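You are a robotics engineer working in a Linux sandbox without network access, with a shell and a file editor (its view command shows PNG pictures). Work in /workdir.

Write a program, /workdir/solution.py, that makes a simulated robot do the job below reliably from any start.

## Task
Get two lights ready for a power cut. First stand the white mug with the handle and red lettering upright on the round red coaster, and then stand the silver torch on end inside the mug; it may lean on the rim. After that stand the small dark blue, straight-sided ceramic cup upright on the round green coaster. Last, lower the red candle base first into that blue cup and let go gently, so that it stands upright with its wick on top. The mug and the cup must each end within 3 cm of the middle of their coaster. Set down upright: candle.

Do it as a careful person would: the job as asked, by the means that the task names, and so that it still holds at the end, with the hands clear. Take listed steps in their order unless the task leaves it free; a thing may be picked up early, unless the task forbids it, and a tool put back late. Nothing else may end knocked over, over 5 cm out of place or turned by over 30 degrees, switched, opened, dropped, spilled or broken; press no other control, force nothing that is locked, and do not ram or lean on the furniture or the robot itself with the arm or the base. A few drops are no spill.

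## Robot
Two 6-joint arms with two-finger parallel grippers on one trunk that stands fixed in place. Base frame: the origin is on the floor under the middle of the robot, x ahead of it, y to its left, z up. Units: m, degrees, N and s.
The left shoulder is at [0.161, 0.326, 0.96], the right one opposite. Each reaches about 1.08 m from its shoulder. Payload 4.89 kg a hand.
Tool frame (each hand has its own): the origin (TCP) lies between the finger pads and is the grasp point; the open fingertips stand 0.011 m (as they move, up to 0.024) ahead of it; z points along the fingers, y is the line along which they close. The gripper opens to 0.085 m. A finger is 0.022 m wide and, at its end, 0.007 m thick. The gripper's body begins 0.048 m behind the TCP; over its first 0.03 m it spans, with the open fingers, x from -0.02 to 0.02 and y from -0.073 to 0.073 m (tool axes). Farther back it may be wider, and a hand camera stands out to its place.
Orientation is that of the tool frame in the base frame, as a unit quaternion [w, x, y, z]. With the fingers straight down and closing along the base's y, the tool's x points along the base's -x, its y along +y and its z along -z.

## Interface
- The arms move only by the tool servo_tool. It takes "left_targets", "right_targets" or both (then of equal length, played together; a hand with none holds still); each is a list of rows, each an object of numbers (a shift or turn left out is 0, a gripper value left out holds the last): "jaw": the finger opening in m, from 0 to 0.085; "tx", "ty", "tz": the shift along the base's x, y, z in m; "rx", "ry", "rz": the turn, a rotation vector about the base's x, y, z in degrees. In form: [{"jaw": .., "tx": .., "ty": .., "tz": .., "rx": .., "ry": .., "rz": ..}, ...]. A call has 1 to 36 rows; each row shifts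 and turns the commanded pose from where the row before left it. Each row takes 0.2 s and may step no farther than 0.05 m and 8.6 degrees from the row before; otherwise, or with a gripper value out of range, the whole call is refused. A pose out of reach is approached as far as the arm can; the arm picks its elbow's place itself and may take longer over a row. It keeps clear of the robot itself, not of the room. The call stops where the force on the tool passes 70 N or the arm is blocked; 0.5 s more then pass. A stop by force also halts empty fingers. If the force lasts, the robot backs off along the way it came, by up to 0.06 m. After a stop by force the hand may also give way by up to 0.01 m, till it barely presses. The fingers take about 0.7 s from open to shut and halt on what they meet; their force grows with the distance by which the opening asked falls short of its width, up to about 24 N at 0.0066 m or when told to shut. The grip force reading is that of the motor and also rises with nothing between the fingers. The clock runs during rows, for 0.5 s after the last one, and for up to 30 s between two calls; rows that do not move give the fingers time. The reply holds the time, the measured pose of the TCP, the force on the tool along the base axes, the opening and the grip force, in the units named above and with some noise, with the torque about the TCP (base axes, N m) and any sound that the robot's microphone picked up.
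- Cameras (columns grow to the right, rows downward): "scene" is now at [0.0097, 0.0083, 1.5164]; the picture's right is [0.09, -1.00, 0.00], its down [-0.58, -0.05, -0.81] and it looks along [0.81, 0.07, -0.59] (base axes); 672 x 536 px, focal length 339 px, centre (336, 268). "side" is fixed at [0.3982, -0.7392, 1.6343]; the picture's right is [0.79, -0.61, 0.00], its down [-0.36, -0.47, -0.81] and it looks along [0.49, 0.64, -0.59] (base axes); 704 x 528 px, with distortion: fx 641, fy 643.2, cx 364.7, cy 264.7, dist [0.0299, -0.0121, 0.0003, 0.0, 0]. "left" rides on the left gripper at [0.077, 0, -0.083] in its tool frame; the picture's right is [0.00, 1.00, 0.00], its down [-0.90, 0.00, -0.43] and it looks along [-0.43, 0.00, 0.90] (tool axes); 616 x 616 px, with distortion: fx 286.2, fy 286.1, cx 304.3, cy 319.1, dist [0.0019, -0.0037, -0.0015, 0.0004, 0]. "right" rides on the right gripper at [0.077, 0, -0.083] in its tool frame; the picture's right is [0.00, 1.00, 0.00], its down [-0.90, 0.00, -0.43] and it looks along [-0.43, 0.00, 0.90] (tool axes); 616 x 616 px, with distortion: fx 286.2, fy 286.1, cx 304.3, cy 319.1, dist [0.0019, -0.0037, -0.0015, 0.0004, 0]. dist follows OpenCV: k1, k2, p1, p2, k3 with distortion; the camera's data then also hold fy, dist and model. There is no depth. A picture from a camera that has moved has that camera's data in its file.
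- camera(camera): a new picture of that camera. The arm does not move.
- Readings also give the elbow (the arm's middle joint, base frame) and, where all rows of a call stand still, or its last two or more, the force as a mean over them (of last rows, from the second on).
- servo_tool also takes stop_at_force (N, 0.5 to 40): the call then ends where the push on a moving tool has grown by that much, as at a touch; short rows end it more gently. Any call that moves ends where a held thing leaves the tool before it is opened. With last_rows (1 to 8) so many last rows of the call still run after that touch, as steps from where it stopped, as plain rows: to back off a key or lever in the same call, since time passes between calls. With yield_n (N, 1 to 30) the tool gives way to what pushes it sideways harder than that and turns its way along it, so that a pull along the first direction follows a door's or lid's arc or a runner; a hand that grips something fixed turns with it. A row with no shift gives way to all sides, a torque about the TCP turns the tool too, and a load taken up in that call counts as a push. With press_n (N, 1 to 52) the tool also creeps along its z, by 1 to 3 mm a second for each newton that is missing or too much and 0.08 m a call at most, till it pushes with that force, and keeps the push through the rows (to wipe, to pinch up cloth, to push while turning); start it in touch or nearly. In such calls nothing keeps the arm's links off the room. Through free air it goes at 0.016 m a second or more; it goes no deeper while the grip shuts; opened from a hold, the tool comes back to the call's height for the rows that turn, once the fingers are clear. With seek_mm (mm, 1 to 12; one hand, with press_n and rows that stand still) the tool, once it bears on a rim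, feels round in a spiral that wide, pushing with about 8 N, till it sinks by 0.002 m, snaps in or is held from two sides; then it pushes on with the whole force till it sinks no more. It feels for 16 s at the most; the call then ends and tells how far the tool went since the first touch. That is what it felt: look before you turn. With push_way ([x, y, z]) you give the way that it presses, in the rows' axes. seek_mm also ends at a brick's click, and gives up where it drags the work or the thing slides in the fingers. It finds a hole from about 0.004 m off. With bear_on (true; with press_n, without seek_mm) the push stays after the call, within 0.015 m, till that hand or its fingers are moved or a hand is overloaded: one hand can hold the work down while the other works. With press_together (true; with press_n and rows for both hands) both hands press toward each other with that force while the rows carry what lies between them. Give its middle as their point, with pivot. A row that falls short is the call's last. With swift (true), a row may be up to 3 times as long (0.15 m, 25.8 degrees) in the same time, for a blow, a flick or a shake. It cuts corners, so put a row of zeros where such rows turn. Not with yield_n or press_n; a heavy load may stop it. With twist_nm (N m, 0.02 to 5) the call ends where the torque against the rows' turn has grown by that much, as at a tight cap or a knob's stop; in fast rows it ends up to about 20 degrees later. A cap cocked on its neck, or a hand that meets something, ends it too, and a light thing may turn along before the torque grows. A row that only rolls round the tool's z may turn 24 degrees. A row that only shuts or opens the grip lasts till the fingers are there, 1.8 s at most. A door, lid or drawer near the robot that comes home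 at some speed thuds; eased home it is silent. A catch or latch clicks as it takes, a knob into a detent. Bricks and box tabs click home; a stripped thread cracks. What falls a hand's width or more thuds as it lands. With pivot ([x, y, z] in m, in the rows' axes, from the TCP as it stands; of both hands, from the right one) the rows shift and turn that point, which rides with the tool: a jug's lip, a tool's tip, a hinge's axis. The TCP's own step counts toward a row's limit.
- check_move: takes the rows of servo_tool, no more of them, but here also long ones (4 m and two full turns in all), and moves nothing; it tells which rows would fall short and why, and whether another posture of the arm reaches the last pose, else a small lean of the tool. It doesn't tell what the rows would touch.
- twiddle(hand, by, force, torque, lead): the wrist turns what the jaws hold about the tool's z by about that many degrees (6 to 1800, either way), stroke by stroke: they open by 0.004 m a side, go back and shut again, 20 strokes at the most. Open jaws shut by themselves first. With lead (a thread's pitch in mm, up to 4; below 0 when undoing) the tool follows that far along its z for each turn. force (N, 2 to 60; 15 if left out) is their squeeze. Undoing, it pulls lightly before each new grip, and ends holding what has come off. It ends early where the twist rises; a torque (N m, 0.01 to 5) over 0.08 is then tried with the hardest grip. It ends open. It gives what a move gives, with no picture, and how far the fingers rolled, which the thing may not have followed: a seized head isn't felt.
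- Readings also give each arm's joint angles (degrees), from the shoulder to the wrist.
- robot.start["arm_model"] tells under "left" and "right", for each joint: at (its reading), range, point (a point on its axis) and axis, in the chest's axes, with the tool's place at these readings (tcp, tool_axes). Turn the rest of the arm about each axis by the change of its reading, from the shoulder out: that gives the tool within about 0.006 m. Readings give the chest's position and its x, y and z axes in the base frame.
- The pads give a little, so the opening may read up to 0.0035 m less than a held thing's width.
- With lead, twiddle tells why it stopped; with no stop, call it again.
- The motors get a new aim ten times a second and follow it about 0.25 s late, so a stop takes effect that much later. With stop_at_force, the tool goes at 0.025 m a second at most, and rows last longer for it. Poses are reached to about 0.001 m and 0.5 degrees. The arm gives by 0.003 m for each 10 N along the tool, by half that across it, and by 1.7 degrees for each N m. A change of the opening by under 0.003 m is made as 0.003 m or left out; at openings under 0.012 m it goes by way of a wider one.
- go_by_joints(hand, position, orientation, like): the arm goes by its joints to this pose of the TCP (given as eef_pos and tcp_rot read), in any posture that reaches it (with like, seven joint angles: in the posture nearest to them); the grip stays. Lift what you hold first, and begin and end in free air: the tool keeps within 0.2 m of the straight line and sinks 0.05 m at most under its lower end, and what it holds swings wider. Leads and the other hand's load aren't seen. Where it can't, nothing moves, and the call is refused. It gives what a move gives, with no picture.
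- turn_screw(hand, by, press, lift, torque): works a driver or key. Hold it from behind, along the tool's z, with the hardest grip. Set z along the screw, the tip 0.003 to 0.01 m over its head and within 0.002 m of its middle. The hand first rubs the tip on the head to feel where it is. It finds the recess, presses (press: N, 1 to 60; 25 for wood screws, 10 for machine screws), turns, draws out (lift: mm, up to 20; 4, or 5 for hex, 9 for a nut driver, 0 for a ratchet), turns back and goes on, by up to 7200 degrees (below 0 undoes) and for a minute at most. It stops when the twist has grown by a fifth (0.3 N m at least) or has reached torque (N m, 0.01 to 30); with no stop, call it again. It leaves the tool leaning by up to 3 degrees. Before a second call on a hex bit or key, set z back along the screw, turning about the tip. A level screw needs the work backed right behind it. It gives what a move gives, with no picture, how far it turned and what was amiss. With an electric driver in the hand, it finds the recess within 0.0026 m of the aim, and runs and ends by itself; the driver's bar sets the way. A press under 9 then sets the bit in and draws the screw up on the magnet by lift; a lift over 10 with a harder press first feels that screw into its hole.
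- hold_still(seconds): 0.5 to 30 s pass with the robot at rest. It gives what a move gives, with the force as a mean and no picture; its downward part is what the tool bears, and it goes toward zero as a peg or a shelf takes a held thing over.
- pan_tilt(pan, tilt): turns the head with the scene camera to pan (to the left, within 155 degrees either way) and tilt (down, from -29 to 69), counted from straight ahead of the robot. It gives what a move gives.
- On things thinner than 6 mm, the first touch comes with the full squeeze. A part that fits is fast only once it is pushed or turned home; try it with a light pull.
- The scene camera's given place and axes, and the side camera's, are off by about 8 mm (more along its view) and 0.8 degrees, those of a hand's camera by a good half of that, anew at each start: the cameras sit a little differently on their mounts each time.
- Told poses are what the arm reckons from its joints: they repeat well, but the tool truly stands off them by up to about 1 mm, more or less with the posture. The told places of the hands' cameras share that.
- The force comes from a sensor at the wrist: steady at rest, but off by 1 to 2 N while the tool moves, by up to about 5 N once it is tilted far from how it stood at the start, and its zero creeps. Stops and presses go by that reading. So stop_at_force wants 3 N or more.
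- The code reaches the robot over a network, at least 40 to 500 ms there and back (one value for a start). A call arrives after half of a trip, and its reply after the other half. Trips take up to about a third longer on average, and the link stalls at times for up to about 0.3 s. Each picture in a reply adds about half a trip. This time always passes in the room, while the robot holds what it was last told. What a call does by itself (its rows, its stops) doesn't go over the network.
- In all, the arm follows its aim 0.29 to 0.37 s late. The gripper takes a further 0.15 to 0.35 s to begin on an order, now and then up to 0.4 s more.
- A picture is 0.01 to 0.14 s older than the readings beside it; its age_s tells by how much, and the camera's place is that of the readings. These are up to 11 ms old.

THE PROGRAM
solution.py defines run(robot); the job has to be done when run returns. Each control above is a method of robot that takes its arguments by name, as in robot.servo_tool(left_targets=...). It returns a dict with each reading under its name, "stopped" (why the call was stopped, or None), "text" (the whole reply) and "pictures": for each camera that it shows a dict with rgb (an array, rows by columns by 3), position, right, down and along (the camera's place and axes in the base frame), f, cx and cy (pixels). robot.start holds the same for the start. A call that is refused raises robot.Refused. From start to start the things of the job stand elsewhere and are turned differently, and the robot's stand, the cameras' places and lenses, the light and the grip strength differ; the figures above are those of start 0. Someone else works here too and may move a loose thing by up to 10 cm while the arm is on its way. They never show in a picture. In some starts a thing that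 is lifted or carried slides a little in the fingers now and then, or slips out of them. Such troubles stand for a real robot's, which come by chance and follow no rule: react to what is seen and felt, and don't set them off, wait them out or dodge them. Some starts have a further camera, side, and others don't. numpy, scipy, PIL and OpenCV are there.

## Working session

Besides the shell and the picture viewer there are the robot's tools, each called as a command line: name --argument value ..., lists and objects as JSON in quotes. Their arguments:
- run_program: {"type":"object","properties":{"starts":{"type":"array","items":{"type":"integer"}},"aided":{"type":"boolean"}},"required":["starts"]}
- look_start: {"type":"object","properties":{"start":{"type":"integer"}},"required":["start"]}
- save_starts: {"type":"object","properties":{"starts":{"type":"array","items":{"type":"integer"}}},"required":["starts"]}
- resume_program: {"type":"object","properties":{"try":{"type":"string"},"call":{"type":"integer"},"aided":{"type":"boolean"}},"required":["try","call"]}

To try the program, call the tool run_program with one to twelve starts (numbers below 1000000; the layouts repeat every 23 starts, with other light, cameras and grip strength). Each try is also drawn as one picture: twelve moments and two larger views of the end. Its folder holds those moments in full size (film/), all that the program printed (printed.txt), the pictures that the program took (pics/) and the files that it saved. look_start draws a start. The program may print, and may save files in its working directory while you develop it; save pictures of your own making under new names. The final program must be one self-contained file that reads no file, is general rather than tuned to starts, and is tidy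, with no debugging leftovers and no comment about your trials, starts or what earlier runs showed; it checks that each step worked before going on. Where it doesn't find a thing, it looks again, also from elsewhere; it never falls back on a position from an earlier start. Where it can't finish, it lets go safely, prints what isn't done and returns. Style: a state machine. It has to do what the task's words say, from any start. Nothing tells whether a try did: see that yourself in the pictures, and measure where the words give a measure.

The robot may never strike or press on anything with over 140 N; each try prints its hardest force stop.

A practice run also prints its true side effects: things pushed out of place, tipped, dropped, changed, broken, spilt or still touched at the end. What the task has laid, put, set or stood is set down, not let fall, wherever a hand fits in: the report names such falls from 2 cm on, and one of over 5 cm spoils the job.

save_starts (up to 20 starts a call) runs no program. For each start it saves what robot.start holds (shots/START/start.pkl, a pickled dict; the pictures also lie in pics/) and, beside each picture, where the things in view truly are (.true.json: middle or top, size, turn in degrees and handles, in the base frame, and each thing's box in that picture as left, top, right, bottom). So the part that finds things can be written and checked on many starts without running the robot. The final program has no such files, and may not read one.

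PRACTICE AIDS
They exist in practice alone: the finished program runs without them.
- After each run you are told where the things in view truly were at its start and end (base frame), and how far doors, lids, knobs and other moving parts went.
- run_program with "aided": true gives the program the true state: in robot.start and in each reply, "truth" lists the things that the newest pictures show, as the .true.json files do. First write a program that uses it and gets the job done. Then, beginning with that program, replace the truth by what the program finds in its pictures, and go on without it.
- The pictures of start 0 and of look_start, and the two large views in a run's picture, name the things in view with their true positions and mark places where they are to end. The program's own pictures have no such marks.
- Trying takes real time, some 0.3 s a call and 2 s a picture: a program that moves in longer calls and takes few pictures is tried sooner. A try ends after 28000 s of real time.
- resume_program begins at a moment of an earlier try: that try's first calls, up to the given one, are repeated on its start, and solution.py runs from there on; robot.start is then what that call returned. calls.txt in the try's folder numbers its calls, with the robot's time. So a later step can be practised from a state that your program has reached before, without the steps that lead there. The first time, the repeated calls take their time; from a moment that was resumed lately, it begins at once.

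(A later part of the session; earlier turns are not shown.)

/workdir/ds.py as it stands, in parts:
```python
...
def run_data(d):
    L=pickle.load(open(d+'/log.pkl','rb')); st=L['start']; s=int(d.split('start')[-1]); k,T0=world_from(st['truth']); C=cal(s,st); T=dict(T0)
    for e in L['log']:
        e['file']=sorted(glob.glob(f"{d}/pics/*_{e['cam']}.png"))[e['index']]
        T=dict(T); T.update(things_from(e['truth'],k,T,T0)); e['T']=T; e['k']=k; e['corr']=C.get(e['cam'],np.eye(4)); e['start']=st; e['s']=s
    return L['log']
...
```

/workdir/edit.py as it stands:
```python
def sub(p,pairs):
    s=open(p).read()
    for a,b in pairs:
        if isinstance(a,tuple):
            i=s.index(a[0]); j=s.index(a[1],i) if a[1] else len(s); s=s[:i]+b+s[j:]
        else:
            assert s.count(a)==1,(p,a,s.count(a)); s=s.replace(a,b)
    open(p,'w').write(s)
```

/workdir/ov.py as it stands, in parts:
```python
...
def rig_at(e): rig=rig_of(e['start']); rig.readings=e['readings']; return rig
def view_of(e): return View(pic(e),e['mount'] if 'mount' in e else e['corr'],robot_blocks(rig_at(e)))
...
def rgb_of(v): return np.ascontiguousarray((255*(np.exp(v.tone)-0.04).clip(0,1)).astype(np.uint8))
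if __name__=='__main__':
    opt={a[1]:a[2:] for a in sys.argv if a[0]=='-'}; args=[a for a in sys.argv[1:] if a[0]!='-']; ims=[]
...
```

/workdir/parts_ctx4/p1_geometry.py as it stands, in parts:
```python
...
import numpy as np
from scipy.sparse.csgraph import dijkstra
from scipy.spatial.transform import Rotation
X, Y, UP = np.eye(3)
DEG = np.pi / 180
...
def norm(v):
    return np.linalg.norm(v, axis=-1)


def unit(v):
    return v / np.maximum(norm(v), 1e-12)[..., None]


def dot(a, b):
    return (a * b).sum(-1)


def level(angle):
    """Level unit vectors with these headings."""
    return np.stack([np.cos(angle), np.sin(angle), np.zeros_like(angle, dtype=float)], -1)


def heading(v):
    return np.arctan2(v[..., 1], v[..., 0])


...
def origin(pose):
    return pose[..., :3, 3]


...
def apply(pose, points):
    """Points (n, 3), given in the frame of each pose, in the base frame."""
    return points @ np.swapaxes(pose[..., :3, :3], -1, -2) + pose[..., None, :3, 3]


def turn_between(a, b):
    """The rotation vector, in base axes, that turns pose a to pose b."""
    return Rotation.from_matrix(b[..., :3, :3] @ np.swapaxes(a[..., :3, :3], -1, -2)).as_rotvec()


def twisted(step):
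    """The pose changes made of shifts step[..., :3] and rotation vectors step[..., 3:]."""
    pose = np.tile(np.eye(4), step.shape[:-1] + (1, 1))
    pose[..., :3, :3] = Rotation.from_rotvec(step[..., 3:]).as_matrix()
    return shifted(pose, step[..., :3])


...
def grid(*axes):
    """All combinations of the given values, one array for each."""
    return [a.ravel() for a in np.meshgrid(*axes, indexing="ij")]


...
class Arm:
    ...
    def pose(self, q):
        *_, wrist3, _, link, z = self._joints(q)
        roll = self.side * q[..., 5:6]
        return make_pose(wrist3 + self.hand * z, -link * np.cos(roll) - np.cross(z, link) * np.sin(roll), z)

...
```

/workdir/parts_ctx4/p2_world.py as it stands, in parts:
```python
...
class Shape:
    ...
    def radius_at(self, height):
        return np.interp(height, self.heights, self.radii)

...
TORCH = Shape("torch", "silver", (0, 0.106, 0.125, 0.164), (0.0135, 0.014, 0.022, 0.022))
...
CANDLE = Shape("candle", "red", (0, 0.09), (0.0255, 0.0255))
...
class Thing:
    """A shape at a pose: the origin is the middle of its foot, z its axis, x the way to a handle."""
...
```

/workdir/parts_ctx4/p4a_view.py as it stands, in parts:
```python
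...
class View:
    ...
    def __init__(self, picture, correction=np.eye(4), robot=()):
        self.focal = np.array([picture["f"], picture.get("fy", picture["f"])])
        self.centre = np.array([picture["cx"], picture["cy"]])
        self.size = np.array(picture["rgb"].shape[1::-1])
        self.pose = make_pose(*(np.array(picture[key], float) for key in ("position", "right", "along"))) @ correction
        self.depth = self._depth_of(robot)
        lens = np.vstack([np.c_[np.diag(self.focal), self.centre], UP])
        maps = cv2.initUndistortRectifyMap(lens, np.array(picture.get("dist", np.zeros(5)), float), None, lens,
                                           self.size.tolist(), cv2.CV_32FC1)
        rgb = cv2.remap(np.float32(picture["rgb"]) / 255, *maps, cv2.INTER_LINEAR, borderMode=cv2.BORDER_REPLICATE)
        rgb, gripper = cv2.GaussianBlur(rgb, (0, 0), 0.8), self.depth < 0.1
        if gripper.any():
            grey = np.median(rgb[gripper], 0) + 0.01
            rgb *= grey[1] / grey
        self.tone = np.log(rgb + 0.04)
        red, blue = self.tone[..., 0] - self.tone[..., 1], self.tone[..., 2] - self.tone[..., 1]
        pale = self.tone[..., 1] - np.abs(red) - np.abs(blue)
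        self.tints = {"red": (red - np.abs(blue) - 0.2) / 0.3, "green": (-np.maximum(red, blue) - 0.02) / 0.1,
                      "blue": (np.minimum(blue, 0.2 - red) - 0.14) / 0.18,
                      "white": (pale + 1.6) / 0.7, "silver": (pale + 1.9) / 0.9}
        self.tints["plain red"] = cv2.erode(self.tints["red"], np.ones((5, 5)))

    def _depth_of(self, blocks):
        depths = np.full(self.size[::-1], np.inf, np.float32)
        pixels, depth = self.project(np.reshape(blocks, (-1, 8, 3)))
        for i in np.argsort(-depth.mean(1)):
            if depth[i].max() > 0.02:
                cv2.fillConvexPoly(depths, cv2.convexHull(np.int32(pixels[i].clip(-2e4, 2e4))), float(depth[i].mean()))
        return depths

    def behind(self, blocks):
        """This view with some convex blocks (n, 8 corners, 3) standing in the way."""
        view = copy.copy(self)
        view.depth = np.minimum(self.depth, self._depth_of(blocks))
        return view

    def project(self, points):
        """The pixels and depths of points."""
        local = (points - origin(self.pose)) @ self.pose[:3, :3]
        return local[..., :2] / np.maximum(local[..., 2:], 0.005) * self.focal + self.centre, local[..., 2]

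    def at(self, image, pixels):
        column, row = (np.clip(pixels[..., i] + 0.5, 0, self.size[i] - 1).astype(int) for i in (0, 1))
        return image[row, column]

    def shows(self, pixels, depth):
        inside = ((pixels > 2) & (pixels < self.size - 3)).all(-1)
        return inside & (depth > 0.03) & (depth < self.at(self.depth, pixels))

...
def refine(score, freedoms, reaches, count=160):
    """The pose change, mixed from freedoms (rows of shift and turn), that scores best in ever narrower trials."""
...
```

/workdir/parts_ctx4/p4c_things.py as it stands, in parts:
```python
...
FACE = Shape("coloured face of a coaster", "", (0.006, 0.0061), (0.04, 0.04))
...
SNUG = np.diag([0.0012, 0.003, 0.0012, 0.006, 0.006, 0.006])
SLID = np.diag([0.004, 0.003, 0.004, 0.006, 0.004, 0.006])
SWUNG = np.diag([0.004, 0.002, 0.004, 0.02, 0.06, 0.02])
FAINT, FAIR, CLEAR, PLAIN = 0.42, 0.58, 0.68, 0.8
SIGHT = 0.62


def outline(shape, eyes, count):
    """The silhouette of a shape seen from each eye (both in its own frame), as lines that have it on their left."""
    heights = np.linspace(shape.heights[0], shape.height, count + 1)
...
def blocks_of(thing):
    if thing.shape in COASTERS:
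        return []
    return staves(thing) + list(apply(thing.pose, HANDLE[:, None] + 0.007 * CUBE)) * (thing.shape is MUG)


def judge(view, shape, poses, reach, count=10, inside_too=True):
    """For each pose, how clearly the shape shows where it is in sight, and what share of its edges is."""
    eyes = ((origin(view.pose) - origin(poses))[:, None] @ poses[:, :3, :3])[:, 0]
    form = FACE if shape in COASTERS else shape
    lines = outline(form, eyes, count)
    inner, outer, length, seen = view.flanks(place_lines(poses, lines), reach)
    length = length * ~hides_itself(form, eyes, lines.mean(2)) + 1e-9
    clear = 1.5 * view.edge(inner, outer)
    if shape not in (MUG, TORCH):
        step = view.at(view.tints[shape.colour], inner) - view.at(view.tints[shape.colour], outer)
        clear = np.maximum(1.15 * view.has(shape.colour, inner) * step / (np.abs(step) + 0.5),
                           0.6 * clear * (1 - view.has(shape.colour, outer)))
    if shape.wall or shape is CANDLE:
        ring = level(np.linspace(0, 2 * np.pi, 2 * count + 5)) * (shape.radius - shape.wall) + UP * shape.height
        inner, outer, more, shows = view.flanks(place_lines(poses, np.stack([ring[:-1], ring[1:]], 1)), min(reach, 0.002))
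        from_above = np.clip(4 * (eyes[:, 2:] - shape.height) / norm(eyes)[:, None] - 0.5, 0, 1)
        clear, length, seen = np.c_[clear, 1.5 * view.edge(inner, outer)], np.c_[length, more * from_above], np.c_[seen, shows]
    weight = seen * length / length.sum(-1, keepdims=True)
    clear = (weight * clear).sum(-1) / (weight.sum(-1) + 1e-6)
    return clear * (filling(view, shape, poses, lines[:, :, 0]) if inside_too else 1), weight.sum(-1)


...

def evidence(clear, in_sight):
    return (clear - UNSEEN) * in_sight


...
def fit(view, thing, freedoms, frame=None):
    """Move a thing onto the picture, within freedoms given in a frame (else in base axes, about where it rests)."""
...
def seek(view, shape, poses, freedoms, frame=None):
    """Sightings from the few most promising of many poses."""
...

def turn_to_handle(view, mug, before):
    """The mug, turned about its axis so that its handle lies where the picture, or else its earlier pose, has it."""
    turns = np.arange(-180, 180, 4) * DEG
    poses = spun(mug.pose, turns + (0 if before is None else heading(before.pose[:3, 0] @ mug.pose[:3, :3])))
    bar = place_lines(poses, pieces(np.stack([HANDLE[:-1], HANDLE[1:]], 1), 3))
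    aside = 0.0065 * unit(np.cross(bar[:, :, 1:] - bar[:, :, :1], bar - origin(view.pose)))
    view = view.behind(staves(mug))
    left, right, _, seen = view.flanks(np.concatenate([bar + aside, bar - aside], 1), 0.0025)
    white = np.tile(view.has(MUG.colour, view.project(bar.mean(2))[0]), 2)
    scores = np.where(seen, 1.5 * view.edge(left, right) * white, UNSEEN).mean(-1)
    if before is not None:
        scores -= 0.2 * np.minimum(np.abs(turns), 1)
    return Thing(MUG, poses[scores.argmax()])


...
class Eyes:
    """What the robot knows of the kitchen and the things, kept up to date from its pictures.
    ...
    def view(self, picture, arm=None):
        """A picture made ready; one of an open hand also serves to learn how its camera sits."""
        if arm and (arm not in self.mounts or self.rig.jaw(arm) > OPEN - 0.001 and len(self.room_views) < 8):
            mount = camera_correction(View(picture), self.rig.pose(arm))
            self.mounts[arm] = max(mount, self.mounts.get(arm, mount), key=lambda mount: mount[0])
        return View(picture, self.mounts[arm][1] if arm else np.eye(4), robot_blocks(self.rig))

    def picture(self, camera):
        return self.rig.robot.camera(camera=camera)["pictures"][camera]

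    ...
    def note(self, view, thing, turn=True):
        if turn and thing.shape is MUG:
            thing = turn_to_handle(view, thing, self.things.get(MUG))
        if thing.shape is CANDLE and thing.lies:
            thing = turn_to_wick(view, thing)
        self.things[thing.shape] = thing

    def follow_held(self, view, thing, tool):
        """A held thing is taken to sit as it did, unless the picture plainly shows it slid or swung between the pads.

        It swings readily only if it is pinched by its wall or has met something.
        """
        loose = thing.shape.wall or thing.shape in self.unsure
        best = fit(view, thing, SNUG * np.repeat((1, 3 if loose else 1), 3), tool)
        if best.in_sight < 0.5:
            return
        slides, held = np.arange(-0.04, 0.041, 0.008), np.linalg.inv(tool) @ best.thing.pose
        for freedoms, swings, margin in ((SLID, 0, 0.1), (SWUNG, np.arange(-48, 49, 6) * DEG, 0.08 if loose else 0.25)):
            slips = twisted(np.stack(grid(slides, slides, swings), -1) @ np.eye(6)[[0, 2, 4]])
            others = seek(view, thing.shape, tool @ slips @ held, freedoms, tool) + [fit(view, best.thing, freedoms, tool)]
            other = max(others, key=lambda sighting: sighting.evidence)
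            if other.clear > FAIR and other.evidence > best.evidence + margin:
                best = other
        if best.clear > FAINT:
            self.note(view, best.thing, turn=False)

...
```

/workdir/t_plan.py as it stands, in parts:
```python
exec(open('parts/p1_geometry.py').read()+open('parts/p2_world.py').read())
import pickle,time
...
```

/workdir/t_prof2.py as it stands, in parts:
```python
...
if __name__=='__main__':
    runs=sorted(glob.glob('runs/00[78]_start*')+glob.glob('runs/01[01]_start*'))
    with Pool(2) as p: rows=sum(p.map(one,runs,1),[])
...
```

```bash
cd /workdir && python - <<'EOF'
exec(open('edit.py').read())
sub('parts/p1_geometry.py',[("from scipy.sparse.csgraph","from scipy.ndimage import gaussian_filter1d\nfrom scipy.sparse.csgraph")])
sub('parts/p4a_view.py',[('''np.ones((5, 5)))
''','''np.ones((5, 5)))
        self.ribbing = cv2.GaussianBlur(np.abs(cv2.Sobel(self.tone[..., 1], -1, 0, 1)), (0, 0), 1.5) + 0.025
''')])
sub('parts/p4c_things.py',[('''SIGHT = 0.62
''','''SIGHT = 0.62
# Marks across the torch, in mm from its tail, and how strong they are: cap, knurling, switch, neck, grooves, bezel.
TORCH_MARKS = ((-1, 3, 1.2), (3, 19, 0.6), (19, 21, 1.8), (21, 77, 1.1), (79, 83, 1.4), (97, 100, 1.4), (121, 125, 1),
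               (125, 131, 0.4), (131, 149, 2.1), (149, 161, 0.7), (161, 165, 1.9))
'''),
('''def evidence(clear''','''def marking(view, poses, reach):
    """How well the marks across the near side of a torch that runs up the picture match each pose, at most 1."""
    millimetres = np.arange(-4, 169, 2.0)
    wanted = sum(strength * ((low < millimetres) & (millimetres < high)) for low, high, strength in TORCH_MARKS)
    heights, facing = 0.001 * millimetres[:, None, None], heading(apply(np.linalg.inv(poses), origin(view.pose)[None]))
    points = level(facing + np.linspace(-0.7, 0.7, 5))[:, None] * TORCH.radius_at(heights) + UP * heights
    pixels, depth = view.project(apply(poses[:, None], points))
    seen = view.shows(pixels[:, :, 2], depth[:, :, 2])
    found, wanted = (gaussian_filter1d(marks, reach / 0.003) for marks in (np.log(view.at(view.ribbing, pixels).mean(-1)), wanted))
    found, wanted = (seen * (marks - (dot(marks, seen) / (seen.sum(-1) + 1e-6))[:, None]) for marks in (found, wanted))
    return dot(unit(found), unit(wanted))


def evidence(clear'''),
('''    return clear * (filling''','''    if shape is TORCH and side_on:
        clear = 0.4 * clear + 0.7 * marking(view, poses, reach)
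    return clear * (filling'''),
('''    form = FACE if''','''    side_on = view.close_up and np.median(norm(eyes[:, :2])) > 0.05
    form = FACE if'''),
])
sub('parts/p4a_view.py',[("        self.depth = self._depth_of(robot)\n","        self.depth, self.close_up = self._depth_of(robot), False\n")])
sub('parts/p4c_things.py',[("        loose = thing.shape.wall or thing.shape in self.unsure\n","        loose = thing.shape.wall or thing.shape in self.unsure\n        view.close_up = True\n")])
EOF
cat > evt.py <<'EOF'
exec(open('ov.py').read().split("if __name__")[0])
from multiprocessing import Pool
CASES={'same':(0,0,0),'ax18':(18,0,0),'z12':(0,12,0),'sw10':(0,0,10),'sw25':(0,0,25),'mix':(12,8,15)}
def one(d):
    out=[]; L=run_data(d); rng=np.random.default_rng(1)
    for i,e in enumerate(L):
        if e['held']!='torch' or not e['truth']: continue
        j=i
        while L[j]['held']: j-=1
        if i-j>2: continue
        rig=rig_at(e); arm=[a for a in rig.arms if a.name==e['cam']][0]; tool=rig.pose(arm); sh=TORCH
        held=np.linalg.inv(rig_at(L[j]).pose(arm))@L[j]['T'][TORCH].pose; t=Thing(TORCH,tool@held)
        w=view_of(e).behind([b for o in e['T'].values() if o.shape is not TORCH for b in blocks_of(o)])
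        r=dict(run=d[5:],pic=e['cam']+str(e['index']),side=norm(apply(np.linalg.inv(t.pose),origin(w.pose)[None])[0,:2])>0.05); noise=twisted(rng.normal(0,1,6)*[.0013,.0013,.0013,.01,.01,.01])
        for case,(a,z,sw) in CASES.items():
            sg=rng.choice([-1,1],3); ch=np.r_[held[:3,2]*a*.001*sg[0]+unit(np.cross(held[:3,2],Y))*z*.001*sg[1],0,sw*DEG*sg[2],0]
            E=Eyes(rig); E.things[sh]=Thing(sh,tool@twisted(ch)@noise@held); t0=time.process_time(); E.follow_held(w,E.things[sh],tool); a=E.things[sh]
            far=lambda x:x.foot+x.axis*sh.height*(norm(t.foot-origin(tool))<0.08); dv=far(a)-far(t)
            r[case]=(dv@unit(np.cross(t.axis,tool[:3,1]))*1000,dv@t.axis*1000,dv@tool[:3,1]*1000,judge(w,TORCH,a.pose[None],0.002)[0][0]); r['cpu']=time.process_time()-t0
        out.append(r)
    return out
if __name__=='__main__':
    runs=sorted(sum([glob.glob(g) for g in (sys.argv[1:] or ['runs/00[78]_start*','runs/01[01]_start*'])],[]))
    with Pool(2) as p: rows=sum(p.map(one,runs,1),[])
    pickle.dump(rows,open('evt.pkl','wb'))
    S=[r for r in rows if r['side']]
    print('same vs grasp pose',np.percentile(np.abs([r['same'][:3] for r in S]),[50,80,95],axis=0).round(1).tolist(),'clear',np.percentile([r['same'][3] for r in S],[0,10,50]),'cpu',np.mean([r['cpu'] for r in S]))
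    for c in list(CASES)[1:]: print(c,np.percentile(np.abs([np.subtract(r[c],r['same'])[:2] for r in S]),[50,90,100],axis=0).round(1).tolist())
    for r in rows:
        if max(np.abs(r[c][:2]).max() for c in CASES)>9: print(r['run'],r['pic'],' '.join('%s %.0f,%.0f(%.2f)'%(c,r[c][0],r[c][1],r[c][3]) for c in CASES))
EOF
time python evt.py
```

```text
same vs grasp pose [[0.9, 0.6, 0.9], [1.4, 1.2, 1.8], [3.1, 1.7, 2.4]] clear [0.79 0.85 0.92] cpu 2.8777431908518545
ax18 [[0.5, 0.1], [1.7, 1.0], [19.9, 5.2]]
z12 [[0.9, 0.3], [9.4, 2.1], [15.7, 9.8]]
sw10 [[23.7, 0.8], [25.9, 2.6], [27.3, 20.8]]
sw25 [[28.8, 15.0], [56.5, 19.9], [60.8, 26.2]]
mix [[22.5, 6.0], [43.8, 13.5], [45.7, 25.1]]
007_start13 right5 same 1,-0(0.95) ax18 1,-0(0.96) z12 1,-0(0.95) sw10 24,1(0.78) sw25 -55,16(0.74) mix -43,13(0.79)
007_start13 right6 same -0,0(0.89) ax18 -1,1(0.89) z12 -0,1(0.92) sw10 24,3(0.83) sw25 9,22(0.70) mix 7,9(0.74)
007_start28 right5 same -0,1(0.91) ax18 1,1(0.90) z12 0,1(0.91) sw10 24,1(0.73) sw25 -57,16(0.72) mix -23,5(0.84)
007_start28 right6 same 0,-0(0.95) ax18 -0,0(0.98) z12 -0,-0(0.94) sw10 24,1(0.85) sw25 9,20(0.74) mix 8,5(0.76)
007_start28 left11 same 1,-1(0.89) ax18 1,-1(0.89) z12 0,-1(0.89) sw10 24,1(0.80) sw25 24,18(0.68) mix -2,-2(0.94)
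007_start28 left12 same -1,-1(0.96) ax18 -1,-1(0.94) z12 -9,1(0.87) sw10 22,1(0.83) sw25 0,-1(0.94) mix -17,6(0.85)
007_start3 right13 same 1,1(0.92) ax18 1,1(0.91) z12 -7,3(0.82) sw10 25,2(0.82) sw25 -54,17(0.71) mix -28,7(0.86)
007_start3 right14 same -1,1(0.94) ax18 -2,2(0.96) z12 -1,2(0.93) sw10 21,2(0.83) sw25 0,2(0.98) mix 9,3(0.80)
008_start17 left12 same 15,-11(0.91) ax18 6,-16(0.76) z12 5,-12(0.75) sw10 30,-7(0.82) sw25 -91,-17(0.82) mix 22,-4(0.73)
008_start17 left13 same 0,0(0.86) ax18 1,-14(0.74) z12 12,1(0.59) sw10 25,3(0.82) sw25 70,11(0.88) mix 47,-8(0.80)
008_start21 right5 same -0,0(0.93) ax18 0,0(0.94) z12 1,-0(0.93) sw10 25,-1(0.80) sw25 -57,15(0.75) mix -44,14(0.83)
008_start21 right6 same -1,2(0.94) ax18 -4,4(0.90) z12 -1,2(0.93) sw10 25,1(0.81) sw25 23,20(0.74) mix 16,8(0.81)
008_start24 right12 same 1,-0(0.94) ax18 1,-0(0.93) z12 1,-0(0.95) sw10 25,0(0.85) sw25 -1,-1(0.97) mix -17,5(0.86)
008_start24 right13 same -1,0(0.87) ax18 -2,-0(0.89) z12 10,1(0.81) sw10 23,0(0.84) sw25 35,6(0.84) mix 2,1(0.75)
008_start25 right5 same -0,-0(0.93) ax18 -0,-0(0.92) z12 0,-0(0.94) sw10 26,0(0.77) sw25 -56,15(0.74) mix -40,9(0.79)
008_start25 right6 same 0,1(0.91) ax18 -2,1(0.91) z12 -2,1(0.92) sw10 24,2(0.83) sw25 22,13(0.72) mix 10,3(0.78)
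008_start27 left16 same -0,0(0.95) ax18 -1,0(0.94) z12 -6,3(0.82) sw10 25,-0(0.85) sw25 -56,15(0.80) mix -43,14(0.76)
008_start27 left17 same -3,-1(0.93) ax18 -2,-2(0.92) z12 -2,-2(0.91) sw10 -7,4(0.84) sw25 17,19(0.79) mix 6,6(0.84)
008_start29 left12 same -0,1(1.00) ax18 -0,1(1.00) z12 -0,1(0.99) sw10 -1,0(1.00) sw25 -41,13(0.83) mix -23,5(0.92)
008_start29 left13 same -0,0(0.84) ax18 -3,1(0.85) z12 -2,1(0.84) sw10 15,-0(0.82) sw25 11,22(0.70) mix 8,7(0.77)
008_start31 right5 same 2,-2(0.84) ax18 3,-2(0.85) z12 1,-2(0.85) sw10 27,-0(0.77) sw25 -3,-2(0.91) mix -31,5(0.77)
008_start31 right6 same -1,0(0.92) ax18 -1,0(0.98) z12 -2,0(0.97) sw10 21,1(0.80) sw25 27,6(0.75) mix 22,1(0.79)
008_start34 left12 same 0,0(0.88) ax18 1,0(0.87) z12 1,0(0.88) sw10 22,2(0.79) sw25 -54,18(0.64) mix -33,8(0.81)
008_start34 left13 same -1,0(0.96) ax18 -1,0(0.95) z12 -1,0(0.96) sw10 23,1(0.85) sw25 34,4(0.73) mix 22,0(0.77)
008_start38 right12 same 0,1(0.80) ax18 0,1(0.82) z12 1,1(0.82) sw10 13,16(0.71) sw25 33,3(0.73) mix 22,4(0.70)
008_start38 right13 same 2,-1(0.79) ax18 3,-1(0.82) z12 8,2(0.82) sw10 2,2(0.79) sw25 -9,0(0.66) mix -20,-6(0.66)
008_start39 right12 same 1,-1(0.97) ax18 1,-1(0.98) z12 1,-1(0.97) sw10 24,1(0.83) sw25 1,-1(0.98) mix -23,7(0.80)
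008_start39 right13 same -0,1(0.92) ax18 -1,1(0.93) z12 10,1(0.80) sw10 21,1(0.82) sw25 26,5(0.75) mix 21,1(0.83)
010_start24 right18 same 1,-1(0.95) ax18 0,-1(0.95) z12 1,-1(0.94) sw10 26,-1(0.87) sw25 -54,13(0.76) mix -45,12(0.77)
010_start24 right19 same -1,-1(0.92) ax18 -1,-1(0.92) z12 -1,-1(0.92) sw10 24,-0(0.85) sw25 36,7(0.77) mix 5,3(0.80)
010_start3 right16 same 1,0(0.95) ax18 1,1(0.95) z12 -7,2(0.81) sw10 27,1(0.85) sw25 -45,14(0.82) mix -38,9(0.85)
010_start3 right17 same -0,1(0.93) ax18 -1,1(0.94) z12 -1,1(0.94) sw10 23,1(0.85) sw25 35,7(0.73) mix 20,2(0.80)
011_start40 left15 same 1,-2(0.72) ax18 5,-12(0.79) z12 18,-12(1.06) sw10 -0,-15(0.76) sw25 -97,-9(0.82) mix -73,-16(0.93)
011_start40 left16 same -0,0(0.72) ax18 7,-9(0.76) z12 7,-8(0.78) sw10 33,-6(0.97) sw25 73,8(0.83) mix 48,-3(0.84)
011_start40 left39 same 2,-1(0.83) ax18 0,-2(0.85) z12 1,-2(0.86) sw10 25,2(0.71) sw25 21,18(0.71) mix 24,-0(0.78)
011_start40 left40 same 1,-0(0.83) ax18 1,0(0.82) z12 -9,0(0.81) sw10 20,-0(0.81) sw25 21,18(0.69) mix -43,10(0.70)
011_start42 right8 same 2,-2(0.89) ax18 3,-2(0.88) z12 2,-2(0.90) sw10 27,-1(0.69) sw25 -54,16(0.65) mix -31,5(0.81)
011_start42 right9 same -4,-1(0.93) ax18 -3,-1(0.92) z12 -5,-0(0.95) sw10 20,-0(0.80) sw25 8,6(0.72) mix 19,-2(0.79)
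011_start43 right17 same 0,-1(0.90) ax18 0,-2(0.91) z12 0,-2(0.92) sw10 24,-0(0.84) sw25 -55,15(0.74) mix -43,10(0.77)
011_start43 right18 same 0,0(0.85) ax18 -2,-1(0.87) z12 9,-2(0.78) sw10 21,-0(0.79) sw25 21,19(0.71) mix 19,0(0.74)
011_start44 right11 same -0,1(0.87) ax18 -20,4(0.83) z12 -13,-0(0.79) sw10 -11,22(0.74) sw25 -58,17(0.81) mix -32,6(0.86)
011_start44 right12 same -1,1(0.94) ax18 -1,1(0.93) z12 -2,2(0.94) sw10 24,-0(0.79) sw25 60,9(0.60) mix -20,26(0.66)
011_start45 right15 same 0,-2(0.92) ax18 0,-2(0.93) z12 0,-2(0.94) sw10 25,-1(0.81) sw25 -55,16(0.69) mix -36,6(0.81)
011_start45 right16 same -1,-0(0.92) ax18 -2,-0(0.92) z12 -1,-0(0.93) sw10 23,0(0.83) sw25 22,17(0.73) mix 25,0(0.72)
011_start46 right16 same 1,0(0.98) ax18 1,-0(0.97) z12 1,1(0.96) sw10 6,3(0.84) sw25 -58,16(0.80) mix -43,14(0.85)
011_start46 right17 same -0,-0(0.94) ax18 0,-0(0.94) z12 -3,2(0.91) sw10 -25,6(0.95) sw25 28,22(0.73) mix 12,10(0.78)
011_start47 right15 same 1,-1(0.95) ax18 1,-1(0.96) z12 1,-1(0.94) sw10 25,0(0.89) sw25 -55,16(0.77) mix -44,11(0.77)
011_start47 right16 same -3,-1(0.86) ax18 -2,-1(0.81) z12 -4,-1(0.88) sw10 -1,-0(0.77) sw25 32,7(0.78) mix -0,3(0.77)
011_start48 right6 same -14,1(0.89) ax18 -14,0(0.88) z12 -13,0(0.85) sw10 -16,-0(0.91) sw25 -58,14(0.75) mix -56,12(0.78)
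011_start48 right7 same -16,-0(0.92) ax18 -18,1(0.93) z12 -18,0(0.95) sw10 11,-1(0.84) sw25 7,13(0.70) mix -8,6(0.80)
011_start49 right15 same -1,-0(0.91) ax18 -1,0(0.93) z12 -8,2(0.81) sw10 25,0(0.86) sw25 -56,18(0.68) mix -37,8(0.84)
011_start49 right16 same -1,1(0.93) ax18 -2,-0(0.97) z12 -3,0(0.98) sw10 21,1(0.83) sw25 28,4(0.78) mix 21,0(0.81)
011_start50 left15 same 2,-0(0.93) ax18 2,-0(0.95) z12 -14,-1(0.74) sw10 27,0(0.78) sw25 -56,13(0.80) mix -42,14(0.80)
011_start50 left16 same -1,-0(0.92) ax18 -6,5(0.84) z12 -12,10(0.81) sw10 25,-0(0.81) sw25 17,26(0.67) mix 8,15(0.77)
011_start51 right6 same 1,-0(0.90) ax18 2,0(0.92) z12 1,-0(0.92) sw10 25,1(0.81) sw25 1,-0(0.92) mix -18,5(0.82)
011_start51 right7 same 1,-1(0.92) ax18 1,-1(0.94) z12 0,-1(0.91) sw10 23,1(0.82) sw25 20,14(0.70) mix 2,4(0.71)
011_start51 left17 same 1,-0(0.92) ax18 1,-0(0.92) z12 1,-0(0.92) sw10 27,2(0.77) sw25 22,16(0.69) mix 9,5(0.71)
011_start51 left18 same -0,0(0.97) ax18 -1,1(0.97) z12 -1,1(0.97) sw10 24,2(0.86) sw25 20,17(0.77) mix -44,13(0.78)
real	8m34.769s
user	15m31.050s
sys	0m16.307s
```

```bash
cd /workdir && python - <<'EOF'
exec(open('edit.py').read())
sub('parts/p4a_view.py',[("        self.depth, self.close_up = self._depth_of(robot), False\n","        self.depth = self._depth_of(robot)\n")])
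sub('parts/p4c_things.py',[('''    if shape is TORCH and side_on:
        clear = 0.4 * clear + 0.7 * marking(view, poses, reach)
''',''),('''    side_on = view.close_up and np.median(norm(eyes[:, :2])) > 0.05
''',''),("        view.close_up = True\n",""),
(('def marking(','def evidence(clear'),''),
('''def turn_to_handle(''','''def slips(spacing, swings):
    """Changes, in the tool frame, by which a thing can slide and swing between the pads."""
    slides = np.arange(-0.04, 0.041, spacing)
    return twisted(np.stack(grid(slides, slides, swings), -1) @ np.eye(6)[[0, 2, 4]])


def marking(view, poses, reach):
    """How well the marks across the near side of a torch that runs up the picture match each pose, at most 1."""
    millimetres = np.arange(-4, 169, 2.0)
    wanted = sum(strength * ((low < millimetres) & (millimetres < high)) for low, high, strength in TORCH_MARKS)
    heights, facing = 0.001 * millimetres[:, None, None], heading(apply(np.linalg.inv(poses), origin(view.pose)[None]))
    points = level(facing + np.linspace(-0.7, 0.7, 5))[:, None] * TORCH.radius_at(heights) + UP * heights
    pixels, depth = view.project(apply(poses[:, None], points))
    found, seen = np.log(view.at(view.ribbing, pixels).mean(-1)), view.shows(pixels[:, :, 2], depth[:, :, 2])
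    profiles = gaussian_filter1d(np.broadcast_arrays(found, wanted), reach / 0.003)
    return dot(*unit(seen * (profiles - (dot(profiles, seen) / (seen.sum(-1) + 1e-6))[..., None]))) * seen.mean(-1) ** 0.2


def fit_marks(view, torch, tool):
    """A torch that is held side-on to the camera, moved onto the picture. Its shiny sides alone would not do."""
    held = np.linalg.inv(tool) @ torch.pose

    def score(changes, reach):
        poses = tool @ changes @ held
        moved = norm(origin(changes)) + 0.1 * norm(turn_between(np.eye(4), changes))
        return marking(view, poses, reach) + 0.5 * judge(view, TORCH, poses, reach, inside_too=False)[0] - moved

    trials = slips(0.005, np.arange(-44, 45, 4) * DEG)
    trials = trials[np.argsort(-marking(view, tool @ trials @ held, 0.005))[:200]]
    fits = np.array([refine(lambda changes, reach: score(changes @ trial, reach), SWUNG, np.geomspace(0.004, 0.0015, 8)) @ trial
                     for trial in (np.eye(4), *trials[np.argsort(-score(trials, 0.004))[:3]])])
    scores = score(fits, 0.0015)
    return Thing(TORCH, tool @ fits[scores.argmax()] @ held) if scores.max() > 0.8 else torch


def turn_to_handle('''),
(('        loose = thing.shape.wall or','        if best.clear > FAINT:\n            self.note(view, best.thing, turn=False)'),
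'''        if thing.shape is TORCH and norm(np.cross(origin(view.pose) - thing.foot, thing.axis)) > 0.06:
            return self.note(view, fit_marks(view, thing, tool))
        loose = thing.shape.wall or thing.shape is CANDLE and CANDLE in self.unsure
        best = fit(view, thing, SNUG * np.repeat((1, 3 if loose else 1), 3), tool)
        if best.in_sight < 0.5:
            return
        ways = [(SLID, 0, 0.1), (SWUNG, np.arange(-48, 49, 6) * DEG, 0.08 if loose else 0.25)]
        for freedoms, swings, margin in ways[:1 if thing.shape is TORCH else 2]:
            poses = tool @ slips(0.008, swings) @ np.linalg.inv(tool) @ best.thing.pose
            others = seek(view, thing.shape, poses, freedoms, tool) + [fit(view, best.thing, freedoms, tool)]
            other = max(others, key=lambda sighting: sighting.evidence)
            if other.clear > FAIR and other.evidence > best.evidence + margin:
                best = other
''')])
sub('evt.py',[("judge(w,TORCH,a.pose[None],0.002)[0][0])","marking(w,a.pose[None],0.0015)[0]+.5*judge(w,TORCH,a.pose[None],0.0015,inside_too=False)[0][0])"),("    for r in rows:\n        if max(np.abs(r[c][:2]).max() for c in CASES)>9:","    for r in [r for r in rows if max(np.abs(np.subtract(r[c],r['same'])[:2]).max() for c in CASES)>7 or abs(r['same'][0])>7][:14]:\n        if 1:")])
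EOF
time python evt.py 'runs/011_start4[0-8]' runs/008_start38 runs/008_start29
```

```text
same vs grasp pose [[2.8, 1.0, 2.0], [9.2, 1.9, 3.3], [19.3, 2.4, 4.4]] clear [1.14 1.14 1.26] cpu 1.4922774693499983
ax18 [[0.4, 0.1], [3.0, 0.5], [15.6, 3.3]]
z12 [[0.4, 0.2], [3.6, 2.2], [13.9, 3.3]]
sw10 [[0.4, 0.1], [9.6, 0.6], [15.3, 2.5]]
sw25 [[0.6, 0.1], [17.6, 3.1], [32.8, 6.4]]
mix [[0.4, 0.2], [16.4, 3.1], [23.1, 3.6]]
008_start29 left13 same -21,3(1.28) ax18 -20,4(1.28) z12 -21,4(1.27) sw10 -20,4(1.29) sw25 -20,3(1.28) mix -21,3(1.28)
011_start40 left15 same 1,-2(0.04) ax18 5,-12(0.66) z12 5,-12(0.61) sw10 -0,-15(0.12) sw25 -60,-19(1.02) mix -69,-16(-0.31)
011_start40 left16 same -0,0(0.68) ax18 7,-9(-0.09) z12 7,-8(-0.10) sw10 33,-6(0.80) sw25 73,8(0.74) mix 48,-3(0.61)
011_start40 left40 same -8,0(1.14) ax18 1,-0(1.15) z12 -7,-0(1.13) sw10 1,0(1.16) sw25 1,0(1.15) mix -7,1(1.11)
011_start43 right17 same -1,-1(1.34) ax18 -1,-1(1.33) z12 -1,-1(1.32) sw10 -1,-1(1.33) sw25 -34,5(1.18) mix -1,-2(1.33)
011_start44 right11 same -4,1(1.18) ax18 -4,1(1.20) z12 -17,4(1.19) sw10 -19,4(1.19) sw25 -28,6(1.17) mix -18,4(1.17)
011_start44 right12 same -4,1(1.32) ax18 -6,2(1.30) z12 -7,2(1.31) sw10 -4,2(1.30) sw25 -7,2(1.28) mix -11,3(1.27)
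011_start46 right16 same -1,-0(1.31) ax18 -0,-0(1.30) z12 1,1(1.28) sw10 -0,0(1.30) sw25 -1,-0(1.29) mix -24,3(1.23)
011_start46 right17 same -9,2(1.26) ax18 -25,6(1.27) z12 0,0(1.24) sw10 2,0(1.27) sw25 -26,5(1.25) mix -25,5(1.24)
011_start47 right15 same 0,-1(1.28) ax18 0,-1(1.30) z12 0,-1(1.30) sw10 1,-1(1.30) sw25 -9,0(1.25) mix -18,2(1.25)
011_start47 right16 same -9,-1(1.26) ax18 -9,-1(1.25) z12 -10,-1(1.25) sw10 -9,-1(1.25) sw25 -10,-1(1.23) mix -10,-1(1.25)
011_start48 right6 same -16,-0(1.25) ax18 -16,-0(1.25) z12 -16,-0(1.24) sw10 -16,-0(1.23) sw25 -16,-0(1.24) mix -16,-0(1.24)
011_start48 right7 same -19,-0(1.30) ax18 -20,-0(1.30) z12 -19,0(1.31) sw10 -19,-0(1.29) sw25 -19,-0(1.31) mix -20,0(1.30)
real	1m48.753s
user	2m53.428s
sys	0m24.947s
```

```bash
cd /workdir && for v in "0.5 0.4" "1.0 0.3"; do set -- $v; sed -i -E "s/\+ [0-9.]+ \* judge\(view, TORCH, poses, reach/+ $1 * judge(view, TORCH, poses, reach/; s/\+ [0-9.]+ \* norm\(turn_between\(np.eye/+ $2 * norm(turn_between(np.eye/" parts/p4c_things.py; echo "== $v"; python evt.py 'runs/011_start4[3-8]' runs/008_start38 runs/008_start27 | cut -c1-150; done
```

```text
== 0.5 0.4
same vs grasp pose [[2.5, 1.0, 2.0], [9.3, 1.5, 2.8], [16.5, 1.7, 4.7]] clear [1.12 1.17 1.26] cpu 1.2599155438124998
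ax18 [[0.3, 0.1], [0.8, 0.4], [6.2, 1.3]]
z12 [[0.4, 0.1], [1.1, 0.9], [3.5, 1.7]]
sw10 [[0.9, 0.1], [11.1, 1.5], [28.9, 2.4]]
sw25 [[29.1, 4.4], [44.3, 12.4], [46.6, 15.6]]
mix [[10.2, 3.2], [29.8, 6.0], [32.6, 6.6]]
008_start27 left16 same -1,0(1.26) ax18 -1,0(1.26) z12 -1,-0(1.26) sw10 3,-0(1.25) sw25 -48,14(1.08) mix -34,7(1.07)
008_start27 left17 same -11,-0(1.34) ax18 -11,-0(1.33) z12 -11,-0(1.34) sw10 -10,-0(1.32) sw25 27,-1(1.09) mix 8,4(1.11)
008_start38 right12 same 1,1(1.15) ax18 0,1(1.13) z12 1,1(1.15) sw10 -1,0(1.14) sw25 34,3(0.97) mix -2,-5(1.05)
011_start43 right17 same -1,-1(1.33) ax18 -1,-1(1.34) z12 -1,-1(1.33) sw10 -0,-1(1.33) sw25 -35,5(1.17) mix -33,5(1.17)
011_start43 right18 same -1,-1(1.20) ax18 -1,-1(1.23) z12 -1,-1(1.19) sw10 0,-1(1.22) sw25 13,-0(1.07) mix 0,-1(1.23)
011_start44 right11 same -4,1(1.19) ax18 -3,1(1.19) z12 -5,2(1.18) sw10 12,-1(1.14) sw25 -28,13(1.16) mix -31,6(1.15)
011_start45 right15 same 0,-2(1.26) ax18 0,-2(1.27) z12 0,-2(1.26) sw10 0,-2(1.25) sw25 -29,14(1.14) mix -0,-2(1.27)
011_start46 right16 same -1,-0(1.30) ax18 -0,-0(1.31) z12 -0,0(1.31) sw10 1,1(1.26) sw25 -45,11(1.07) mix -24,3(1.22)
011_start46 right17 same -5,2(1.23) ax18 -11,3(1.28) z12 -1,0(1.23) sw10 2,1(1.26) sw25 -25,6(1.26) mix -23,7(1.24)
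011_start47 right15 same 0,-1(1.32) ax18 -0,-1(1.32) z12 0,-1(1.31) sw10 1,-1(1.29) sw25 -29,4(1.18) mix -20,2(1.22)
011_start47 right16 same -9,-1(1.26) ax18 -9,-1(1.25) z12 -9,-1(1.26) sw10 -9,-1(1.26) sw25 27,4(1.07) mix -9,-1(1.24)
011_start48 right6 same -16,-0(1.24) ax18 -16,-0(1.24) z12 -16,-0(1.25) sw10 13,-2(1.07) sw25 -60,11(1.03) mix -41,4(1.08)
011_start48 right7 same -19,-0(1.30) ax18 -20,-0(1.29) z12 -19,0(1.30) sw10 -19,-0(1.30) sw25 -19,0(1.30) mix -19,-0(1.30)
== 1.0 0.3
same vs grasp pose [[2.8, 0.8, 1.7], [10.4, 1.4, 2.9], [17.1, 2.3, 5.0]] clear [1.14 1.17 1.26] cpu 1.3156085522500005
ax18 [[0.9, 0.2], [2.0, 0.6], [12.3, 3.5]]
z12 [[0.7, 0.1], [3.2, 2.1], [10.7, 3.5]]
sw10 [[0.6, 0.1], [7.6, 1.6], [17.3, 2.6]]
sw25 [[15.9, 2.7], [35.0, 12.0], [46.8, 15.5]]
mix [[2.0, 0.3], [17.3, 3.8], [22.3, 5.2]]
008_start27 left16 same -1,0(1.27) ax18 2,-0(1.24) z12 -0,0(1.26) sw10 -0,-0(1.27) sw25 -48,14(1.12) mix -3,0(1.24)
008_start27 left17 same -10,-0(1.33) ax18 -9,-1(1.31) z12 -6,-1(1.27) sw10 -10,-0(1.32) sw25 -11,-0(1.34) mix -26,3(1.31)
008_start38 right12 same 1,1(1.15) ax18 -0,0(1.14) z12 1,-0(1.10) sw10 0,1(1.15) sw25 34,3(0.97) mix -1,-4(1.05)
011_start43 right17 same -1,-1(1.33) ax18 -1,-1(1.33) z12 -1,-1(1.34) sw10 -1,-1(1.33) sw25 -33,5(1.17) mix -1,-1(1.31)
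011_start44 right11 same -4,1(1.19) ax18 -5,1(1.18) z12 -6,2(1.18) sw10 13,-1(1.15) sw25 -26,12(1.14) mix -19,4(1.17)
011_start45 right15 same 0,-2(1.25) ax18 0,-2(1.27) z12 0,-2(1.24) sw10 0,-2(1.26) sw25 -28,13(1.10) mix -0,-2(1.27)
011_start46 right16 same -1,-0(1.32) ax18 -1,-0(1.31) z12 -0,0(1.31) sw10 1,1(1.24) sw25 -25,4(1.22) mix -23,3(1.22)
011_start46 right17 same -11,3(1.26) ax18 -23,7(1.23) z12 -0,-0(1.25) sw10 2,1(1.23) sw25 -23,6(1.22) mix 4,2(1.20)
011_start47 right15 same -0,-1(1.29) ax18 0,-1(1.29) z12 -1,-1(1.25) sw10 -0,-1(1.29) sw25 -20,1(1.19) mix -19,2(1.25)
011_start47 right16 same -10,-1(1.24) ax18 -10,-1(1.25) z12 -11,-1(1.23) sw10 -10,-1(1.25) sw25 27,4(1.07) mix -11,-1(1.25)
011_start48 right6 same -16,-0(1.23) ax18 -16,-0(1.24) z12 -16,-0(1.24) sw10 -16,-0(1.25) sw25 -20,-2(1.09) mix -17,-0(1.22)
011_start48 right7 same -19,0(1.31) ax18 -20,-0(1.30) z12 -20,-0(1.30) sw10 -20,0(1.30) sw25 -19,0(1.30) mix -20,-0(1.29)
```

```bash
cd /workdir && python - <<'EOF'
exec(open('edit.py').read())
sub('parts/p4c_things.py',[(("        moved = norm(origin(changes))","    trials = slips(0.005"),
'''        doubt = 0.5 * norm(origin(changes)) + np.minimum(0.5 * norm(turn_between(np.eye(4), changes)), 0.06)
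        return marking(view, poses, reach) + 0.6 * judge(view, TORCH, poses, reach, inside_too=False)[0] - doubt

'''),("if scores.max() > 0.8 else","if scores.max() > 0.9 else")])
EOF
python evt.py 'runs/011_start4[3-8]' runs/008_start38 runs/008_start27 | cut -c1-150 | head -12
```

```text
same vs grasp pose [[1.7, 0.8, 1.8], [8.7, 1.3, 2.9], [16.6, 1.7, 4.6]] clear [1.12 1.16 1.25] cpu 1.4743718553124996
ax18 [[0.3, 0.1], [1.1, 0.3], [23.0, 5.1]]
z12 [[0.3, 0.1], [1.4, 1.5], [11.5, 2.8]]
sw10 [[0.9, 0.2], [16.3, 2.7], [22.8, 3.4]]
sw25 [[2.8, 0.9], [24.2, 6.5], [32.9, 11.5]]
mix [[3.4, 3.8], [30.2, 9.5], [61.1, 22.7]]
008_start27 left16 same -1,0(1.27) ax18 -1,0(1.27) z12 -1,-0(1.28) sw10 2,-0(1.25) sw25 -0,-0(1.25) mix -62,23(1.13)
008_start27 left17 same -10,-0(1.31) ax18 -10,-1(1.30) z12 -9,-0(1.31) sw10 -26,3(1.32) sw25 -26,3(1.31) mix -26,3(1.31)
011_start43 right17 same -1,-2(1.33) ax18 -1,-1(1.33) z12 -1,-1(1.33) sw10 -1,-1(1.33) sw25 -34,5(1.18) mix -1,-2(1.34)
011_start44 right11 same -3,1(1.19) ax18 -5,1(1.19) z12 -4,1(1.18) sw10 -19,4(1.17) sw25 -28,13(1.17) mix -29,6(1.17)
011_start45 right16 same -1,-0(1.24) ax18 -1,-0(1.22) z12 -1,-0(1.23) sw10 -1,-0(1.20) sw25 -1,-0(1.22) mix -22,13(1.17)
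011_start46 right16 same -0,0(1.30) ax18 -0,-0(1.31) z12 -0,0(1.30) sw10 -23,3(1.22) sw25 -0,0(1.30) mix -32,6(1.20)
```

```bash
cd /workdir && python - <<'EOF'
exec(open('edit.py').read())
sub('parts/p4c_things.py',[(("    trials = slips(0.005","    scores = score(fits, 0.0015)"),
'''    def settled(trials):
        trial = trials[marking(view, tool @ trials @ held, 0.004).argmax()]
        return refine(lambda changes, reach: score(changes @ trial, reach), SWUNG / 2, np.geomspace(0.003, 0.0015, 6), 96) @ trial

    fits = np.array([settled(slips(0.004, swing * DEG)) for swing in range(-42, 43, 6)])
''')])
EOF
python evt.py 'runs/011_start4[3-8]' runs/008_start38 runs/008_start27 | cut -c1-150 | head -14
```

```text
same vs grasp pose [[1.2, 0.6, 1.6], [7.5, 1.2, 2.3], [16.8, 2.0, 3.2]] clear [1.14 1.18 1.24] cpu 1.7573437837500012
ax18 [[0.7, 0.2], [6.5, 1.3], [18.0, 3.6]]
z12 [[0.4, 0.2], [1.9, 0.9], [7.9, 3.2]]
sw10 [[1.1, 0.3], [15.9, 4.1], [26.0, 6.3]]
sw25 [[0.7, 0.2], [15.0, 3.3], [25.1, 5.3]]
mix [[0.8, 0.3], [12.5, 2.2], [26.9, 3.8]]
008_start27 left17 same -8,-1(1.30) ax18 -8,-0(1.32) z12 -8,-0(1.31) sw10 -10,-0(1.34) sw25 -7,-0(1.29) mix -10,-0(1.31)
011_start44 right11 same 7,0(1.20) ax18 -4,2(1.18) z12 9,0(1.16) sw10 -19,4(1.17) sw25 -18,4(1.18) mix -19,4(1.18)
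011_start44 right12 same -7,2(1.29) ax18 -5,2(1.30) z12 1,1(1.25) sw10 -7,2(1.28) sw25 -12,3(1.26) mix -4,1(1.30)
011_start45 right15 same 0,-2(1.26) ax18 0,-2(1.26) z12 0,-2(1.27) sw10 -10,-1(1.21) sw25 1,-2(1.24) mix 1,-2(1.26)
011_start46 right16 same -0,0(1.28) ax18 -18,4(1.18) z12 0,0(1.29) sw10 -22,4(1.18) sw25 -1,-0(1.30) mix -23,4(1.20)
011_start46 right17 same -1,-0(1.23) ax18 -1,1(1.23) z12 -1,-0(1.24) sw10 2,1(1.26) sw25 -26,5(1.24) mix 1,1(1.27)
011_start47 right16 same -7,-1(1.24) ax18 -8,-1(1.23) z12 -9,-1(1.25) sw10 -10,-1(1.25) sw25 -9,-1(1.25) mix -10,-1(1.26)
011_start48 right6 same -15,-0(1.24) ax18 -16,-0(1.24) z12 -16,0(1.25) sw10 -16,-0(1.24) sw25 -16,-0(1.20) mix -15,0(1.22)
```

```bash
cd /workdir && python - <<'EOF'
exec(open('edit.py').read())
sub('parts/p4c_things.py',[("    fits = np.array([settled(slips(0.004, swing * DEG)) for swing in range(-42, 43, 6)])\n",
"    fits = np.array([settled(np.eye(4)[None])] + [settled(slips(0.004, swing * DEG)) for swing in range(-42, 43, 6)])\n")])
EOF
./build.sh dev; cat an.py | head -50
```

```text
1712 solution.py
# belief vs truth: an.py [-v] RUNDIRS
exec(open('/workdir/ds.py').read())
V='-v' in sys.argv
byname={s.name:s for s in SHAPES}
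def err(sh,pose,T):
    a=Thing(sh,pose); b=T[sh]
    d=norm(a.middle-b.middle)*1000; ang=np.arccos(np.clip(a.axis@b.axis,-1,1))/DEG
    yaw=abs(wrap(heading(a.pose[:3,0])-heading(b.pose[:3,0])))/DEG if sh is MUG else 0
    return d,ang,yaw
for d in [a for a in sys.argv[1:] if a[0]!='-']:
    L=pickle.load(open(d+'/log.pkl','rb')); st=L['start']
    if not st.get('truth'): print(d,'no truth'); continue
    k,T0=world_from(st['truth']); T=dict(T0); print('####',d,len(L['log']),'pics; cpu %.0f'%sum(e.get('cpu',0) for e in L['log'])); lastk=None
    for e in L['log']:
        new=things_from(e['truth'],k,T,T0); T=dict(T); T.update(new)
        if 'after' not in e: continue
        if lastk is None or not np.allclose(lastk,e['kitchen2']):
            lastk=e['kitchen2']; P=np.array([[0.24,-0.17,0],[0.3,-0.8,0]]); ke=(apply(lastk,P)-apply(k.frame,P))@k.frame[:3,:3]*1000
        o=[]
        for n,p in e['after'].items():
            sh=byname[n]; dd,ang,yaw=err(sh,p,T); noted=[x for x in e['notes'] if x[0]==n]
            if (noted or V) and (dd>6 or ang>6 or yaw>12): o.append('%s%s%s %.0fmm %.0fdeg%s'%(n,'(held)'*(e['held']==n),'' if sh in new else '(stale truth)',dd,ang,' yaw %.0f'%yaw if sh is MUG else '')+(' %.2f/%.2f'%noted[-1][1:] if noted else ''))
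        for n in e['before']:
            if n not in e['after']: o.append('LOST %s (was off %.0fmm)'%(n,err(byname[n],e['before'][n],T)[0]))
        if o: print('  #%d %s%d %s:'%(e['call'],e['cam'],e['index'],e['state']),'; '.join(o))
    print('  kitchen err',np.round(ke[:,:2]).tolist())
```

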